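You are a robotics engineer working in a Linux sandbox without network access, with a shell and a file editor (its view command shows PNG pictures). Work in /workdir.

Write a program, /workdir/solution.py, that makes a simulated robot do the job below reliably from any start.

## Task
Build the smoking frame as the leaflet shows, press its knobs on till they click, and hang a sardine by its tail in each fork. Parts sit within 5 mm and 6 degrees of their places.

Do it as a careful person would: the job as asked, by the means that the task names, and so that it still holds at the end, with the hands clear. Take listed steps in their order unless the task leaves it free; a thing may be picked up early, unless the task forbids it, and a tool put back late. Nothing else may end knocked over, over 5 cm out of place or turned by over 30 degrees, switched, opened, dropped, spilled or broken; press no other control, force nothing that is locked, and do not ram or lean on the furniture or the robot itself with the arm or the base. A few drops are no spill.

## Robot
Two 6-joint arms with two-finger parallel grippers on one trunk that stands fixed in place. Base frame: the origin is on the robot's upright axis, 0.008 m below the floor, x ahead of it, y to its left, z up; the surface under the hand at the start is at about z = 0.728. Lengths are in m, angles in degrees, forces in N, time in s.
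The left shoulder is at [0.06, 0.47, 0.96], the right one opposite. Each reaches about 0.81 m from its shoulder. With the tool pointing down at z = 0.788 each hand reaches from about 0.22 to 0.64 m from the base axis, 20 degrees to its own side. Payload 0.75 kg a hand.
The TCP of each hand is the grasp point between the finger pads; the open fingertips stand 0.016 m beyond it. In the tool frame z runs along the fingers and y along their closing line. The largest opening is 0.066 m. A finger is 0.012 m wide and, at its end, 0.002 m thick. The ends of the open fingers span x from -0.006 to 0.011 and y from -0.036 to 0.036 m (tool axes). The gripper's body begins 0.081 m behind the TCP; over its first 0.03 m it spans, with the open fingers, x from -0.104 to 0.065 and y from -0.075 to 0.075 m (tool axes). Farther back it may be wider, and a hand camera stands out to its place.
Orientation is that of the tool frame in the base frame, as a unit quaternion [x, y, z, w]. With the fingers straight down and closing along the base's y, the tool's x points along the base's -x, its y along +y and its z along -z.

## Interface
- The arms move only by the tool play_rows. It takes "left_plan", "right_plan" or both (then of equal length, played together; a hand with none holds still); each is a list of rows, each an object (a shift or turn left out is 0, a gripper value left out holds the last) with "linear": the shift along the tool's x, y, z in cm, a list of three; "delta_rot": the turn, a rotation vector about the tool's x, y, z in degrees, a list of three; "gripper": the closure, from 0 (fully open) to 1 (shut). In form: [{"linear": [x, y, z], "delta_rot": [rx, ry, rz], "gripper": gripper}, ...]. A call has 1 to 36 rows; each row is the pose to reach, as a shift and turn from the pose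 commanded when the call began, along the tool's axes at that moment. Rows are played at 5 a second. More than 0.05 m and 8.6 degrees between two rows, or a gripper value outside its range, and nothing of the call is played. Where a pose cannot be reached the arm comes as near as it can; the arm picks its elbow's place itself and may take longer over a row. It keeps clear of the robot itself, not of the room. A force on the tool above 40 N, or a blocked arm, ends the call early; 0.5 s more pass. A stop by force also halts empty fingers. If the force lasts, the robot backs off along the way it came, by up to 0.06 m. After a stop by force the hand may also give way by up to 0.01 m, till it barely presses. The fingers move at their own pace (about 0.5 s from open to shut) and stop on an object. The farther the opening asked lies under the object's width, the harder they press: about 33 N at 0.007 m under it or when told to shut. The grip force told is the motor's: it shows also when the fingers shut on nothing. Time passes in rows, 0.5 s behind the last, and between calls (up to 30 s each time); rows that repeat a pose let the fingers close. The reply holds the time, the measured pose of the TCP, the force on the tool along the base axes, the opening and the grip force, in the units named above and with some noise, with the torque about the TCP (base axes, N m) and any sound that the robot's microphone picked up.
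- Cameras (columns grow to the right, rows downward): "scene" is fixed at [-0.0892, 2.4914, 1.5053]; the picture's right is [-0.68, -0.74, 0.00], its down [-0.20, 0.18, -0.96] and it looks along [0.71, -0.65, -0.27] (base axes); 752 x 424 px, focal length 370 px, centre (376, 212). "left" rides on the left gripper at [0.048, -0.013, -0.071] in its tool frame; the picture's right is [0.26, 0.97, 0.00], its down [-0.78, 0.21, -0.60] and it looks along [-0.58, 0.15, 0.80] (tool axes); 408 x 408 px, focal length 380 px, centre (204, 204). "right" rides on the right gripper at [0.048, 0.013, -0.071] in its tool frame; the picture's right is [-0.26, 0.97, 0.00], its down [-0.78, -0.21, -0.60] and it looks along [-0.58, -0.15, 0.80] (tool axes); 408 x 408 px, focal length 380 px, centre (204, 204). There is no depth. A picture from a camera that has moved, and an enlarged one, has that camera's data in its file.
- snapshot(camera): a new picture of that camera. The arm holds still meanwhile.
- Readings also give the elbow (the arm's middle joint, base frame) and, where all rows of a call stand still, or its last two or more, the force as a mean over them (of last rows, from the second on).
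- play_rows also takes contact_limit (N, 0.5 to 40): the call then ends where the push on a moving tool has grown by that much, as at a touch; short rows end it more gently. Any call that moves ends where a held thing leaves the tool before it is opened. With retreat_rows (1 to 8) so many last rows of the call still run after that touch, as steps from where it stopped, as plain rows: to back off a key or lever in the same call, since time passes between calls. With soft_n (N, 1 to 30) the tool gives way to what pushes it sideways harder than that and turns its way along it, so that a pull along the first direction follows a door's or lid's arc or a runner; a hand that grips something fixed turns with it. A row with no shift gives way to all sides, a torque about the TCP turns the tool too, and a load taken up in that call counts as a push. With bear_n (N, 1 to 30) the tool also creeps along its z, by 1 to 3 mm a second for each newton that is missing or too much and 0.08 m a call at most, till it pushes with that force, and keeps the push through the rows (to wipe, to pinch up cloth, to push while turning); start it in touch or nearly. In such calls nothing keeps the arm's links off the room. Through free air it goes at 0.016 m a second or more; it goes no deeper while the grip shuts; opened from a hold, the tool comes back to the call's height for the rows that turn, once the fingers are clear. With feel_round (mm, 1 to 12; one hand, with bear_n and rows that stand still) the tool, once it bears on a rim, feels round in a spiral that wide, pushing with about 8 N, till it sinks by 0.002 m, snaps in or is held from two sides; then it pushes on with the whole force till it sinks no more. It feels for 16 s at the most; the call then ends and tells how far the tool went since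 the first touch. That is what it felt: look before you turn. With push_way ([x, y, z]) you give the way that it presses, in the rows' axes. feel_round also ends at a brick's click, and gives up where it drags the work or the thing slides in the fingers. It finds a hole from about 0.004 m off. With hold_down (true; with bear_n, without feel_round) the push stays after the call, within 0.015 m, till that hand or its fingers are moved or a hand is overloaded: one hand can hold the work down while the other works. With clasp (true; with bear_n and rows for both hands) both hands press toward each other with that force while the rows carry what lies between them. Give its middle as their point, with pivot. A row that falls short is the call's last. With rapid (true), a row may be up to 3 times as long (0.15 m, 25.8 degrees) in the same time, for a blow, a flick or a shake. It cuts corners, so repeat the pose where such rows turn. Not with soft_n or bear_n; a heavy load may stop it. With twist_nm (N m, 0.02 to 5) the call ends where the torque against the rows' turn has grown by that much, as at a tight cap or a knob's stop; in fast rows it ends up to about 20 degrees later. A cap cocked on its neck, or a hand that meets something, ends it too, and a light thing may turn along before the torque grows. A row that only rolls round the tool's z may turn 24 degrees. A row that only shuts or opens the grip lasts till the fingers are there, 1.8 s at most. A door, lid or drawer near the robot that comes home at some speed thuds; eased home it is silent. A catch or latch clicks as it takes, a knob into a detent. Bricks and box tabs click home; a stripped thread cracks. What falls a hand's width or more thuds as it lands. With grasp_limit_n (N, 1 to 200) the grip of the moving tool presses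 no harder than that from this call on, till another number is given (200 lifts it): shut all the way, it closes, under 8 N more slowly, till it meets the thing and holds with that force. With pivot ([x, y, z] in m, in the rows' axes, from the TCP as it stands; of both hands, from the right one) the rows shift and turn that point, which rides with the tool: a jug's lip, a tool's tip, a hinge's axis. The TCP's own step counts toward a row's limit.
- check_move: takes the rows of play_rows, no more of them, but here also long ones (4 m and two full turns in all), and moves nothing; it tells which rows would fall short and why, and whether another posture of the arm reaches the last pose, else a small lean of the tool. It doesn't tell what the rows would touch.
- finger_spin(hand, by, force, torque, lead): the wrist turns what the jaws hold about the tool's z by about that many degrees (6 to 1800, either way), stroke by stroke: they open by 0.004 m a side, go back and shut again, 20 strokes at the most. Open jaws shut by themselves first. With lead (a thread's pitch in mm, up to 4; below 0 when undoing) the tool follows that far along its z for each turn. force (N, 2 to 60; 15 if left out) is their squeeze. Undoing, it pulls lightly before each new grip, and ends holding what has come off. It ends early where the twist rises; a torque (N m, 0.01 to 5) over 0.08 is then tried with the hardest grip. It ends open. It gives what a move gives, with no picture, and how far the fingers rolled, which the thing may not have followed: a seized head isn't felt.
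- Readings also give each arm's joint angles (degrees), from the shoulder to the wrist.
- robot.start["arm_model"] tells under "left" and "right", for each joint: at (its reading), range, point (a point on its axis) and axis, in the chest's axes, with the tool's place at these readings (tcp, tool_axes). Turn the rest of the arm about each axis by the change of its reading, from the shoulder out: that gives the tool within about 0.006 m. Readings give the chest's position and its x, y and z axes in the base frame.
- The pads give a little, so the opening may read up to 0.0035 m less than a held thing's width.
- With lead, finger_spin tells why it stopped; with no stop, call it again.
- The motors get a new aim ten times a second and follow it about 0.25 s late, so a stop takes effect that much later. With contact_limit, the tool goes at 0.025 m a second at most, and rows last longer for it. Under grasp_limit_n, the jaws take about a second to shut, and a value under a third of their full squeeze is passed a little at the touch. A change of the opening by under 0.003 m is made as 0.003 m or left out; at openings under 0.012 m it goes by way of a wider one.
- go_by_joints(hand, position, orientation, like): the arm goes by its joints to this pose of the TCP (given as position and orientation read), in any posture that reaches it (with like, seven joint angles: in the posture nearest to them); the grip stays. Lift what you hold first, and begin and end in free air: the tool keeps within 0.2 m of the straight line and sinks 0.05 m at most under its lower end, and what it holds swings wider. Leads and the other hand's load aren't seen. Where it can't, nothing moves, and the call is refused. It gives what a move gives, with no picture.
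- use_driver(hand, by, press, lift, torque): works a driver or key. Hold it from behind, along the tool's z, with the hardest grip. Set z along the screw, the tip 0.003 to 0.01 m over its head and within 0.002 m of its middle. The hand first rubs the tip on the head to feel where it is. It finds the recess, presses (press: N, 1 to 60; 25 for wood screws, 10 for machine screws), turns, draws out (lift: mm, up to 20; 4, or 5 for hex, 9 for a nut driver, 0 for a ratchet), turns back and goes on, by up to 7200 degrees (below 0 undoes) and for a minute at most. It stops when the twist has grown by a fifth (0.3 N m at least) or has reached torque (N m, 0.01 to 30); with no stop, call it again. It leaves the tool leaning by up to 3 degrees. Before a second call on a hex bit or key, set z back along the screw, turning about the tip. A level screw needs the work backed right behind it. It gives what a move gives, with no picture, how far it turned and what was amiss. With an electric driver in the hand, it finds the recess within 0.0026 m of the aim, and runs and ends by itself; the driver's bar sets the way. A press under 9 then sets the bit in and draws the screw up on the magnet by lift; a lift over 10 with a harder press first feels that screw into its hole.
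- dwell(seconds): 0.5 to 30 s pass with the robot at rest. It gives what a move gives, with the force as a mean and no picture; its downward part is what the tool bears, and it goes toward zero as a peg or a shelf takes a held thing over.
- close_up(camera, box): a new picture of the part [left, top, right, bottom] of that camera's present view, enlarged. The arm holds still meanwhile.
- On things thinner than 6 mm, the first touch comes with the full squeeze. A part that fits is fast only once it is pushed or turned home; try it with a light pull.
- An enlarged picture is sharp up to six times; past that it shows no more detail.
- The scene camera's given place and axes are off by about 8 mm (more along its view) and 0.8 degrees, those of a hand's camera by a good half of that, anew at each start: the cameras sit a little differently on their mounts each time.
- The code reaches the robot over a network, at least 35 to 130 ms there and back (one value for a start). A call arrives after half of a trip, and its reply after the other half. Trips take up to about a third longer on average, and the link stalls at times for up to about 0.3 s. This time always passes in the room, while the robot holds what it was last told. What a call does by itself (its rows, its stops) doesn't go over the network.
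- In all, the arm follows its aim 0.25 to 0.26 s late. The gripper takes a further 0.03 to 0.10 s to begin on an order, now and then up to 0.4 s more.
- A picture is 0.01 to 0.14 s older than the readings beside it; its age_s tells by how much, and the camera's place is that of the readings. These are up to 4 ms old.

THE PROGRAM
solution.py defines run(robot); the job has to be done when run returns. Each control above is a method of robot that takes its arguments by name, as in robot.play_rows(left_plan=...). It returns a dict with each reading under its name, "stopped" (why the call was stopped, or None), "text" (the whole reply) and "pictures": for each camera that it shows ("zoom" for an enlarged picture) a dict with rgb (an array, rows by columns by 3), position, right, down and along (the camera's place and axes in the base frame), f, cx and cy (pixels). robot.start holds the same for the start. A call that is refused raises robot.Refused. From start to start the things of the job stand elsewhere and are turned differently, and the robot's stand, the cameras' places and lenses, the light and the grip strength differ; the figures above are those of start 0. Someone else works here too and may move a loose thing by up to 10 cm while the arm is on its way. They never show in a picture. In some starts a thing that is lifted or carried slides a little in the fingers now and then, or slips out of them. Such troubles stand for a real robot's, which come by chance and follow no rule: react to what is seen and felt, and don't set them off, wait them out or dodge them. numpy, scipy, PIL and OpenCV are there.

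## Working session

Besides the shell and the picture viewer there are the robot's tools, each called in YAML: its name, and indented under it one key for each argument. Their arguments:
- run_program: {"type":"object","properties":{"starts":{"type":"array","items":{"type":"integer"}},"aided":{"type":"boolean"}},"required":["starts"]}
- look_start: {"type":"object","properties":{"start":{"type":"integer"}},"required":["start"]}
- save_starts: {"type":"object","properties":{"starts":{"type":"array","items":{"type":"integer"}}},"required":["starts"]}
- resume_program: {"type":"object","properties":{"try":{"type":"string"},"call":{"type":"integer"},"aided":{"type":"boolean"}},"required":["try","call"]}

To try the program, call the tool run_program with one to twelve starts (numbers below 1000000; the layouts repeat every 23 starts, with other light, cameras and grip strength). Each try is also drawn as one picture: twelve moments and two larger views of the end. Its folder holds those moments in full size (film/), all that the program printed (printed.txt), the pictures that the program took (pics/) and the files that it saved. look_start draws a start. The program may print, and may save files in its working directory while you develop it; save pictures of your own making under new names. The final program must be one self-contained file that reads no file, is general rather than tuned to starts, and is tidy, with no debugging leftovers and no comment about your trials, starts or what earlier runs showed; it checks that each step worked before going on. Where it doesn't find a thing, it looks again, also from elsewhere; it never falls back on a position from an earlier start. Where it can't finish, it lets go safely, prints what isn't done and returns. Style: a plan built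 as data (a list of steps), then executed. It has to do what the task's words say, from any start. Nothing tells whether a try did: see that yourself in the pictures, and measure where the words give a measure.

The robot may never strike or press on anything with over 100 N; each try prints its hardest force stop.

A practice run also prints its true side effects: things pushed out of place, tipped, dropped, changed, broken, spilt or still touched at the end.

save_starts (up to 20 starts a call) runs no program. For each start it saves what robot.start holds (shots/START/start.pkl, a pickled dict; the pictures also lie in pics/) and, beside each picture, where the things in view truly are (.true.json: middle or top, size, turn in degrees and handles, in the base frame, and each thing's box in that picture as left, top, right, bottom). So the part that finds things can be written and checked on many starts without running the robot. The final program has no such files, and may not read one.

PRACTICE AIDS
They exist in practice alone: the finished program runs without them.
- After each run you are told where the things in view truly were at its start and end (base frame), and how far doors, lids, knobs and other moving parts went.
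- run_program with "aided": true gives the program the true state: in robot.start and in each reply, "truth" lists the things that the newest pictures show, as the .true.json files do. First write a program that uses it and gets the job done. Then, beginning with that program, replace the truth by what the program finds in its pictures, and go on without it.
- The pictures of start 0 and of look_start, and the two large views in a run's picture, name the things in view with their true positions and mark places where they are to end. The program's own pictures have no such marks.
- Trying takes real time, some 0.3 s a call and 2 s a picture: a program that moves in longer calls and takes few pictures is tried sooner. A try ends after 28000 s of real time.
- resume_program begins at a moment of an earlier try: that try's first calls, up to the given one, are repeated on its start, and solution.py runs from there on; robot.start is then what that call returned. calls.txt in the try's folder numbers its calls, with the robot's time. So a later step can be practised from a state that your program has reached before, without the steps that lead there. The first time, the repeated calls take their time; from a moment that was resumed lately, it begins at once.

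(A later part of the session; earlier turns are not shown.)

```bash
cd /workdir && wc -l src/*.py && cat src/a_geom.py src/b_vision.py
```

```text
  193 src/a_geom.py
  359 src/b_vision.py
  239 src/c_parts.py
  313 src/d_arm.py
  115 src/e_room.py
  326 src/f_survey.py
   66 src/g_eyes.py
  170 src/h_steps.py
   88 src/i_plan.py
  108 src/j_work.py
 1977 total
import collections
import contextlib
import copy
import functools
import itertools
import math
import re

import cv2
import numpy as np
from scipy import linalg, ndimage, optimize
from scipy.spatial import ConvexHull
from scipy.spatial.distance import cdist
from scipy.spatial.transform import Rotation

# ---------------------------------------------------------------------------
# Geometry: poses are 4 x 4 matrices, lengths are metres, angles are radians
# ---------------------------------------------------------------------------

MM = 0.001
DEG = math.pi / 180
EX, EY, EZ = np.eye(3)


def vec(*values):
    return np.array(values, float)


def norm(v):
    return np.linalg.norm(v, axis=-1)


def unit(v):
    v = np.asarray(v, float)
    return v / np.maximum(np.linalg.norm(v, axis=-1, keepdims=True), 1e-12)


def wrap(angle, period=2 * math.pi):
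    return (angle + period / 2) % period - period / 2


def rot(vector):
    return cv2.Rodrigues(np.asarray(vector, float))[0]


def rotvec(matrix):
    return Rotation.from_matrix(matrix[:3, :3]).as_rotvec()


def pose(position=(0, 0, 0), rotation=None):
    T = np.eye(4)
    T[:3, 3] = position
    if rotation is not None:
        T[:3, :3] = rotation
    return T


def flat_pose(x, y, z, yaw):
    return pose((x, y, z), rot(EZ * yaw))


def offset(x=0, y=0, z=0):
    """A shift given in millimetres."""
    return pose(vec(x, y, z) * MM)


def spin(axis, degrees):
    return pose(rotation=rot(axis * degrees * DEG))


def yaw_of(T):
    return math.atan2(T[1, 0], T[0, 0])


def inv(T):
    return pose(-T[:3, :3].T @ T[:3, 3], T[:3, :3].T)


def apply(T, points):
    return np.asarray(points, float) @ T[:3, :3].T + T[:3, 3]


def shifted(T, shift):
    return pose(T[:3, 3] + shift, T[:3, :3])


def turned(T, turn, about):
    R = rot(turn)
    return pose(about + R @ (T[:3, 3] - about), R @ T[:3, :3])


def axes_zy(z, y):
    """The rotation with this z axis whose y axis is nearest to the given one."""
    z = unit(z)
    x = unit(np.cross(y, z))
    return np.column_stack([x, np.cross(z, x), z])


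def gap(A, B):
    """Distance and angle between two poses."""
    return norm(A[:3, 3] - B[:3, 3]), norm(rotvec(A[:3, :3].T @ B[:3, :3]))


def between(A, B, t):
    turn = rotvec(A[:3, :3].T @ B[:3, :3])
    return pose(A[:3, 3] + t * (B[:3, 3] - A[:3, 3]), A[:3, :3] @ rot(t * turn))


def twist(x):
    return pose(x[:3], rot(x[3:6]))


def slopes(function, x, sigma):
    """The change of a function for one sigma of each unknown."""
    base = function(x)
    return np.column_stack([(function(x + d) - base) / 1e-3 for d in np.diag(sigma) * 1e-3])


def filled(postures):
    """The postures with more between them, a degree apart at most."""
    return np.array(postures[:1] + [q for a, b in zip(postures, postures[1:])
                                    for q in np.linspace(a, b, 2 + int(np.abs(b - a).max() / DEG))[1:]])


class Kinematics:
    """A six-joint arm with a spherical wrist, measured from the robot's arm model."""

    JOINTS = [0, 1, 3, 4, 5, 6]

    def __init__(self, model, chest):
        points = np.array(model["point"]) + chest
        self.shoulder, self.stand = points[1], np.eye(3)
        self.sign = math.copysign(1, model["axis"][0][2])
        self.limits = np.array(model["range"])[self.JOINTS] * DEG
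        at = np.array(model["at"])[self.JOINTS] * DEG
        upper = rot(-EZ * self.sign * at[0]) @ (points[3] - points[1])
        self.crank = math.atan2(upper[0], upper[2]) - at[1]
        self.upper, self.fore, self.aside = norm(upper), norm(points[5] - points[3]), 0.0
        self.hand = norm(np.array(model["tcp"]) + chest - points[5])

    def altered(self, shift, lean, links):
        """This arm with its shoulder shifted and leant, and its links changed."""
        arm = copy.copy(self)
        arm.shoulder, arm.stand = self.shoulder + shift, rot((*lean, 0))
        arm.upper, arm.fore, arm.aside = links + (self.upper, self.fore, self.aside)
        return arm

    def chain(self, q):
        """The tool's pose, and a point on and the direction of each joint's axis."""
        s = self.sign
        waist = self.stand @ rot(EZ * s * q[0])
        lean = q[1] + self.crank
        elbow = self.shoulder + waist @ (math.sin(lean) * self.upper, self.aside, math.cos(lean) * self.upper)
        fore = waist @ rot(EY * (q[1] + q[2])) @ rot(EZ * s * q[3])
        wrist = elbow + fore[:, 2] * self.fore
        tool = fore @ rot(EY * q[4]) @ rot(EZ * s * q[5])
        points = np.array([self.shoulder, self.shoulder, elbow, wrist, wrist, wrist])
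        axes = np.array([s * waist[:, 2], waist[:, 1], waist[:, 1], s * fore[:, 2], fore[:, 1], s * tool[:, 2]])
        return pose(wrist + tool[:, 2] * self.hand, tool), points, axes

    def forward(self, q):
        return self.chain(q)[0]

    def jacobian(self, q):
        T, points, axes = self.chain(q)
        return np.hstack([np.cross(axes, T[:3, 3] - points), axes]).T

    def solutions(self, T, margin=4 * DEG):
        """The postures that reach the pose with this margin to every joint's end."""
        w = (T[:3, 3] - T[:3, 2] * self.hand - self.shoulder) @ self.stand
        out = math.sqrt(max(w[0] ** 2 + w[1] ** 2 - self.aside ** 2, 0))
        bend = (out ** 2 + w[2] ** 2 - self.upper ** 2 - self.fore ** 2) / (2 * self.upper * self.fore)
        if abs(bend) > math.cos(10 * DEG + 2 * margin):
            return []
        bend = math.acos(bend)
        waist = math.atan2(w[1], w[0]) - math.atan2(self.aside, out)
        lean = math.atan2(out, w[2]) - math.atan2(self.fore * math.sin(bend), self.upper + self.fore * math.cos(bend))
        R = (self.stand @ rot(EZ * waist) @ rot(EY * (lean + bend))).T @ T[:3, :3]
        found = []
        for flip in (1, -1):
            q = vec(self.sign * waist, lean - self.crank, bend + self.crank,
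                    self.sign * math.atan2(flip * R[1, 2], flip * R[0, 2]),
                    flip * math.acos(min(1.0, max(-1.0, R[2, 2]))),
                    self.sign * math.atan2(flip * R[2, 1], -flip * R[2, 0]))
            if self.slack(q) >= margin:
                found.append(q)
        return found

    def nearest(self, T, like, margin=4 * DEG):
        return min(self.solutions(T, margin), key=lambda q: np.abs(q - like).sum(), default=None)

    def slack(self, q):
        return min((q - self.limits[:, 0]).min(), (self.limits[:, 1] - q).min())


# ---------------------------------------------------------------------------
# Vision: shapes are fitted to the edges in pictures
# ---------------------------------------------------------------------------

class Shape:
    """A rigid thing as sharp edges, round bodies and convex solids; built in millimetres."""

    def __init__(self):
        self.edges = np.zeros((0, 6))
        self.rounds = np.zeros((0, 13))
        self.solids = []

    def path(self, corners, closed=False):
        corners = np.array(corners, float)
        for a, b in zip(corners, np.roll(corners, -1, 0) if closed else corners[1:]):
            n = max(1, round(norm(b - a)))
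            step = np.tile((b - a) / n, (n, 1))
            middles = a + step * (np.arange(n)[:, None] + 0.5)
            self.edges = np.vstack([self.edges, np.hstack([middles, step]) * MM])

    def solid(self, corners):
        corners = np.array(corners, float).reshape(-1, 3) * MM
        hull = ConvexHull(corners)
        self.solids.append((corners[hull.vertices], np.unique(hull.equations.round(6), axis=0)))

    def box(self, low, high):
        self.solid(list(itertools.product(*zip(low, high))))

    @staticmethod
    def circle(centre, radius, axis=EZ, count=48):
        R = axes_zy(axis, EY if abs(unit(axis)[1]) < 0.9 else EX)
        t = np.arange(count)[:, None] * 2 * math.pi / count
        return np.asarray(centre, float) + radius * (np.cos(t) * R[:, 0] + np.sin(t) * R[:, 1])

    def ring(self, centre, radius, axis=EZ):
        self.path(self.circle(centre, radius, axis), closed=True)

    def cone(self, a, b, radius_a, radius_b, flat=1.0, solid=True):
        """A round body from a to b; flat squeezes it along z."""
        a, b = vec(*a), vec(*b)
        R = axes_zy(b - a, EY if abs(unit(b - a)[1]) < 0.9 else EX)
        u, v = R[:, 0] * flat, R[:, 1]
        n = max(1, round(norm(b - a)))
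        t = (np.arange(n)[:, None] + 0.5) / n
        r = radius_a + t * (radius_b - radius_a)
        rows = np.hstack([a + t * (b - a), r * u, r * v, np.tile((b - a) / n, (n, 1))]) * MM
        self.rounds = np.vstack([self.rounds, np.hstack([rows, (radius_b - radius_a) / n / r])])
        if solid:
            t = np.arange(10)[:, None] * math.pi / 5
            rim = np.cos(t) * u + np.sin(t) * v
            self.solid([a + radius_a * rim, b + radius_b * rim])

    def turned(self, profile, rings, at=(0, 0)):
        """A body turned about z from its radii and heights; rings names the corners that show as edges."""
        for (radius_a, a), (radius_b, b) in zip(profile, profile[1:]):
            if a != b:
                self.cone((*at, a), (*at, b), radius_a, radius_b)
        for k in rings:
            self.ring((*at, profile[k][1]), profile[k][0])

    def outline(self, eye):
        """Points and steps along all edges and silhouettes, as seen from the eye."""
        c, u, v, step, growth = np.split(self.rounds, [3, 6, 9, 12], axis=1)
        a, b, w = (((eye - c) * d).sum(1) / (d * d).sum(1) for d in (u, v, step))
        cosine = (1 + growth[:, 0] * w) / np.maximum(np.hypot(a, b), 1e-9)
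        parts = [self.edges]
        for side in (1, -1):
            t = (np.arctan2(b, a) + side * np.arccos(np.clip(cosine, -1, 1)))[:, None]
            out = np.cos(t) * u + np.sin(t) * v
            parts.append(np.hstack([c + out, step + growth * out])[np.abs(cosine) < 0.97])
        rows = np.vstack(parts)
        return rows[:, :3], rows[:, 3:]

    def hides(self, eye, points, margin=-0.2 * MM):
        """Which of the points the solids, grown by the margin, hide from the eye."""
        hidden, rays = np.zeros(len(points), bool), unit(points - eye)
        for corners, planes in self.solids:
            toward = unit(corners.mean(0) - eye)
            if (rays @ toward).max() < (unit(corners - eye) @ toward).min() - 0.002:
                continue
            start = planes[:, :3] @ eye + planes[:, 3] - margin
            rate = (points - eye) @ planes[:, :3].T + 1e-12
            t = -start / rate
            enter = np.where(rate < 0, t, 0).max(1)
            leave = np.where(rate > 0, t, 1).min(1)
            hidden |= np.maximum(enter, 0) < np.minimum(leave, 1)
        return hidden


def edge_filter(angle):
    """The slope across an edge whose normal has this angle, smoothed along the edge."""
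    v, u = np.mgrid[-5:6, -5:6]
    across, along = u * math.cos(angle) + v * math.sin(angle), v * math.cos(angle) - u * math.sin(angle)
    kernel = across * np.exp(-0.5 * ((across / 0.7) ** 2 + (along / 2.0) ** 2))
    return (kernel / (kernel * across).sum()).astype(np.float32)


EDGE_FILTERS = [edge_filter(k * math.pi / 12) for k in range(12)]


class Picture:
    """A picture with its lens, its camera's estimated pose and what stands in the way in it."""

    def __init__(self, data, camera):
        self.rgb = np.asarray(data["rgb"])
        self.f = data["f"]
        self.centre = vec(data["cx"], data["cy"]) - 0.5
        self.size = vec(*self.rgb.shape[1::-1])
        self.camera, self.wobble = camera, 0.11 * DEG
        self.screens, self.opening = [], None
        self.smooth = cv2.GaussianBlur(self.rgb.astype(np.float32), (0, 0), 0.7)

    def pixels(self, points):
        """Where points given in the camera's frame show."""
        return points[..., :2] / np.maximum(points[..., 2:], 1e-4) * self.f + self.centre

    def project(self, points):
        return self.pixels(apply(inv(self.camera), points))

    def rays(self, pixels):
        flat = (np.asarray(pixels, float) - self.centre) / self.f
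        return np.concatenate([flat, np.ones_like(flat[..., :1])], -1) @ self.camera[:3, :3].T

    def on_plane(self, pixels, z):
        rays = self.rays(pixels)
        return self.camera[:3, 3] + rays * (z - self.camera[2, 3]) / rays[..., 2:]

    def inside(self, pixels, border=3):
        return np.all((pixels >= border) & (pixels <= self.size - 1 - border), axis=-1)

    def sample(self, pixels, image=None):
        image = self.smooth if image is None else image
        grid = pixels.astype(np.float32).reshape(len(pixels), -1, 2)
        values = cv2.remap(image, grid, None, cv2.INTER_LINEAR, borderMode=cv2.BORDER_REPLICATE)
        return values.reshape(pixels.shape[:-1] + image.shape[2:])

    def open_view(self):
        """1 where neither the fingers nor anything else known stands before the camera."""
        mask = np.ones(self.rgb.shape[:2], np.float32)
        for shape, T, _ in self.screens:
            for corners, _ in shape.solids:
                seen = apply(T, corners)
                if seen[:, 2].max() > 0.01:
                    pixels = self.pixels(np.maximum(seen, (-9, -9, 0.005)))
                    cv2.fillConvexPoly(mask, cv2.convexHull(pixels.round().astype(np.int32)), 0)
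        return cv2.erode(mask, np.ones((11, 11)))

    def shows(self, points):
        """Which points, given in the camera's frame, lie in the open part of the view."""
        if self.opening is None:
            self.opening = self.open_view()
        pixels = self.pixels(points)
        return self.inside(pixels) & (points[..., 2] > 0.03) & (self.sample(pixels, self.opening) > 0.99)

    def swing(self, point, shift):
        """The turn about the camera that moves a point in its frame by so many pixels."""
        return rot(np.cross(unit(point), unit(point / point[2] + np.r_[shift, 0] / self.f)))

    def faint(self):
        """The slope of the faintest edge that stands out of this picture's grain."""
        slope = norm(cv2.filter2D(self.smooth, -1, EDGE_FILTERS[0]))
        return max(2.0, 4.0 * np.median(slope[self.smooth.max(2) > np.percentile(self.smooth.max(2), 50) - 1]))

    def ridges(self):
        """For twelve directions of a normal, how clearly an edge runs through each pixel (0 to 255)."""
        slope = [norm(cv2.filter2D(self.smooth, -1, kernel)) for kernel in EDGE_FILTERS]
        ridges = []
        for k, here in enumerate(slope):
            u, v = math.cos(k * math.pi / 12), math.sin(k * math.pi / 12)
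            beside = [cv2.warpAffine(here, np.array([[1, 0, s * u], [0, 1, s * v]]), here.shape[::-1]) for s in (1, -1)]
            clear = np.maximum(here - 1.5 * slope[k - 6], 0) * (here >= np.maximum(*beside))
            ridges.append(255 * clear ** 2 / (clear ** 2 + self.faint ** 2))
        return np.array(ridges, np.uint8)

    def edge_maps(self, blur):
        """The ridges, spread over so many pixels (0 to 1)."""
        disc = cv2.getStructuringElement(cv2.MORPH_ELLIPSE, (2 * blur + 1,) * 2)
        return np.array([cv2.GaussianBlur(cv2.dilate(r, disc), (0, 0), 0.6 * blur) for r in self.ridges], np.float32) / 255


class Sighting:
    """A shape in a picture; place(x) is its pose in the camera's frame for the unknowns x."""

    def __init__(self, picture, shape, place, others=()):
        self.picture, self.shape, self.place = picture, shape, place
        self.screens = picture.screens + [(other, inv(picture.camera) @ T, 0.6 * MM) for other, T in others]

    def pick(self, x, spacing=3.0):
        """Choose evenly spaced visible points of the outline."""
        picture, T = self.picture, self.place(x)
        points, steps = self.shape.outline(inv(T)[:3, 3])
        seen = apply(T, points)
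        at = picture.pixels(seen)
        along = picture.pixels(apply(T, points + steps)) - at
        length = norm(along) * (picture.inside(at) & (seen[:, 2] > 0.02))
        spacing = max(spacing, length.sum() / 900)
        keep = np.flatnonzero(np.diff(np.floor(np.cumsum(length) / spacing), prepend=0) > 0)
        for shape, S, margin in [(self.shape, T, -0.2 * MM)] + self.screens:
            if len(keep):
                keep = keep[~shape.hides(inv(S)[:3, 3], apply(inv(S), seen[keep]), margin)]
        self.points, self.at, self.along = points[keep], at[keep], unit(along[keep])
        self.normal = self.along[:, ::-1] * (1, -1)

    def measure(self, x, reach):
        """Find the edges that cross the outline's normals within reach pixels."""
        self.pick(x)
        if not len(self.points):
            self.offsets = self.strength = np.zeros((0, 1))
            return
        s = np.arange(-reach - 1, reach + 1.1, 0.5)
        grid = (self.at[:, None, None] + s[None, :, None, None] * self.normal[:, None, None]
                + vec(-2.6, -1.3, 0, 1.3, 2.6)[None, None, :, None] * self.along[:, None, None])
        colours = self.picture.sample(grid)
        profile = colours.mean(2)
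        slope = norm(profile[:, 2:] - profile[:, :-2])
        sideways = norm(colours[:, 2:-2, 3:].mean(2) - colours[:, 2:-2, :2].mean(2)) / 4
        before, here, after = slope[:, :-2], slope[:, 1:-1], slope[:, 2:]
        clear = np.maximum(here - sideways, 0) * ((here >= before) & (here > after))
        strength = clear ** 2 / (clear ** 2 + (1.3 * self.picture.faint) ** 2)
        offsets = s[2:-2] + 0.25 * np.clip((after - before) / (2 * here - before - after + 1e-6), -1, 1)
        best = np.argsort(-strength, axis=1)[:, :6]
        self.offsets = np.take_along_axis(offsets, best, 1)
        self.strength = np.take_along_axis(strength, best, 1)

    def directions(self):
        """Which of the twelve edge maps belongs to each point."""
        return np.round(np.arctan2(self.normal[:, 1], self.normal[:, 0]) * 12 / math.pi).astype(int) % 12

    def travel(self, x):
        """How far each point has moved along its normal since it was picked."""
        return ((self.picture.pixels(apply(self.place(x), self.points)) - self.at) * self.normal).sum(1)

    def support(self, x, width=1.0):
        """For each point, how well an edge of the picture agrees with it (0 to 1)."""
        miss = self.offsets - self.travel(x)[:, None]
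        return (self.strength * np.exp(-0.5 * (miss / width) ** 2)).max(1)


def slide(sightings, x, reach, blur=2):
    """The shift in pixels that best lays the outlines of one picture on its edges, and its score."""
    maps = sightings[0].picture.edge_maps(blur)
    height, width = maps.shape[1:]
    total, count = np.zeros((2 * reach + 1,) * 2, np.float32), 0
    for s in sightings:
        s.pick(x, 2.0 + blur)
        bins = s.directions()
        for (u, v), k in zip(np.round(s.at).astype(int) - reach, bins):
            patch = maps[k, max(v, 0):min(v + len(total), height), max(u, 0):min(u + len(total), width)]
            total[max(-v, 0):max(-v, 0) + patch.shape[0], max(-u, 0):max(-u, 0) + patch.shape[1]] += patch
        count += len(bins)
    v, u = np.unravel_index(total.argmax(), total.shape)
    return vec(u - reach, v - reach), total.max() / max(count, 1)


def refine(sightings, x, sigma, widths=(4, 2.5, 1.5, 1.0, 0.7)):
    """Pull the outlines onto the nearest edges; the unknowns are expected within sigma of zero."""
    x, sigma = np.array(x, float), np.asarray(sigma, float)
    for width in widths:
        for s in sightings:
            s.measure(x, int(2.5 * width + 2))
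        rates = [slopes(s.travel, x, sigma) for s in sightings]
        for _ in range(4):
            H, g = np.eye(len(x)), -x / sigma
            for s, J in zip(sightings, rates):
                miss = s.offsets - s.travel(x)[:, None]
                odds = s.strength * np.exp(-0.5 * (miss / width) ** 2)
                share = odds / (odds.sum(1, keepdims=True) + 0.15) * 0.3 / width ** 2
                H += J.T @ (J * share.sum(1)[:, None])
                g += J.T @ (share * miss).sum(1)
            x = x + np.linalg.solve(H, g) * sigma
    return x, H / np.outer(sigma, sigma)


class Fit:
    """Where pictures show a shape that is expected within sigma (mm, degrees, in a frame) of a guess.

    The unknowns are a twist in that frame and a slight turn of the camera at each of its stands.
    """

    def __init__(self, shape, pictures, guess, frame, sigma, others=()):
        self.frame, self.local, self.wobble = frame, inv(frame) @ guess, pictures[0].wobble
        self.sigma = np.maximum(sigma, 0.01) * np.repeat((MM, DEG), 3)
        first = [next(k for k, other in enumerate(pictures) if max(gap(other.camera, p.camera)) < 0.003) for p in pictures]
        self.stands = dict(zip(pictures, np.unique(first, return_inverse=True)[1]))
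        self.sightings = [Sighting(p, shape, functools.partial(self.place, p, inv(p.camera)), others) for p in pictures]
        self.x = np.zeros(6 + 2 * len(set(first)))
        self.search()
        self.x, _ = refine(self.sightings, self.x, np.r_[self.sigma, np.full(len(self.x) - 6, self.wobble)], (2.0, 1.3, 0.9))
        self.pose = frame @ twist(self.x) @ self.local
        agreed = [s.support(self.x, 1.5) for s in self.sightings]
        self.scores = [a.sum() / (len(a) + 10) for a in agreed]
        self.score = self.weakest(np.concatenate(agreed))

    def weakest(self, agreed):
        """The share of agreeing points among those that fix the shape along its worst direction."""
        across = np.vstack([unit(np.cross(s.picture.rays(s.at), s.picture.rays(s.at + s.along))) for s in self.sightings])
        shares = linalg.eigvalsh(across.T * agreed @ across + 2.4 * np.eye(3), across.T @ across + 3 * np.eye(3))
        return min(shares[0], agreed.sum() / (len(agreed) + 15))

    def turn(self, picture, x):
        k = 6 + 2 * self.stands[picture]
        return pose(rotation=rot((x[k], x[k + 1], 0)))

    def place(self, picture, to_camera, x):
        return self.turn(picture, x) @ to_camera @ self.frame @ twist(x) @ self.local

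    def anchor(self, known):
        """Move the pictures' cameras so that the shape shows in its known pose; other things are then measured against it."""
        for picture in self.stands:
            picture.camera = known @ inv(self.pose) @ picture.camera @ inv(self.turn(picture, self.x))
            picture.wobble = 0.01 * DEG

    def search(self, count=2500):
        """Sample twists from coarse to fine for the one that lays the outlines best on the edges."""
        rng, sigma = np.random.default_rng(0), self.sigma
        views, stiffness = [], np.zeros((6, 6))
        for s in self.sightings:
            s.pick(self.x)
            use = np.arange(0, len(s.points), 1 + len(s.points) // 160)
            if len(use) > 3:
                points = apply(self.local, s.points[use])
                views.append((s.picture, inv(s.picture.camera) @ self.frame, points, s.directions()[use]))
                J = slopes(lambda x: apply(twist(x), points).ravel(), np.zeros(6), sigma)
                stiffness += J.T @ J / len(points) / len(self.sightings)

        if not views:
            return

        def agreement(picture, edges, seen, directions):
            u, v = np.moveaxis(np.clip(picture.pixels(seen) + 0.5, 0, picture.size - 1).astype(int), -1, 0)
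            return edges[directions, v, u].sum(1)

        samples = rng.normal(size=(2 * count, 6)) * rng.uniform(0.2, 1.8, (2 * count, 1))
        coarsest = np.clip(0.22 * math.sqrt(np.linalg.eigvalsh(stiffness)[-1]), 0.8 * MM, 4 * MM)
        for blur in np.geomspace(coarsest, 0.5 * MM, 3):
            maps = [p.edge_maps(max(1, round(blur * p.f / apply(T, points)[:, 2].mean()))) for p, T, points, _ in views]
            stray = np.linalg.cholesky(np.linalg.inv(stiffness / blur ** 2 + 4 * np.eye(6)))
            for _ in range(3):
                turns = Rotation.from_rotvec(samples[:, 3:] * sigma[3:]).as_matrix()
                scores = -0.5 * (samples ** 2).sum(1)
                for (p, T, points, directions), edges in zip(views, maps):
                    seen = points @ (T[:3, :3] @ turns).transpose(0, 2, 1) + apply(T, samples[:, :3] * sigma[:3])[:, None]
                    scores += agreement(p, edges, seen, directions)
                elite = samples[np.argsort(-scores)[:count // 25]]
                steps = rng.normal(size=(count, 6)) * np.where(rng.random((count, 6)) < 0.12, 4, 0.6)
                samples = np.vstack([elite, np.repeat(elite, 25, 0) + steps @ stray.T])
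        self.x[:6] = samples[0] * sigma
        wobbles = np.array(list(itertools.product(np.linspace(-3, 3, 25), repeat=2)))
        turns = Rotation.from_rotvec(np.pad(wobbles, ((0, 0), (0, 1))) * self.wobble).as_matrix()
        for stand in set(self.stands.values()):
            scores = -1.5 * (wobbles ** 2).sum(1)
            for (p, T, points, directions), edges in zip(views, maps):
                if self.stands[p] == stand:
                    scores += agreement(p, edges, apply(T @ twist(self.x), points) @ turns.transpose(0, 2, 1), directions)
            self.x[6 + 2 * stand:8 + 2 * stand] = wobbles[scores.argmax()] * self.wobble
```

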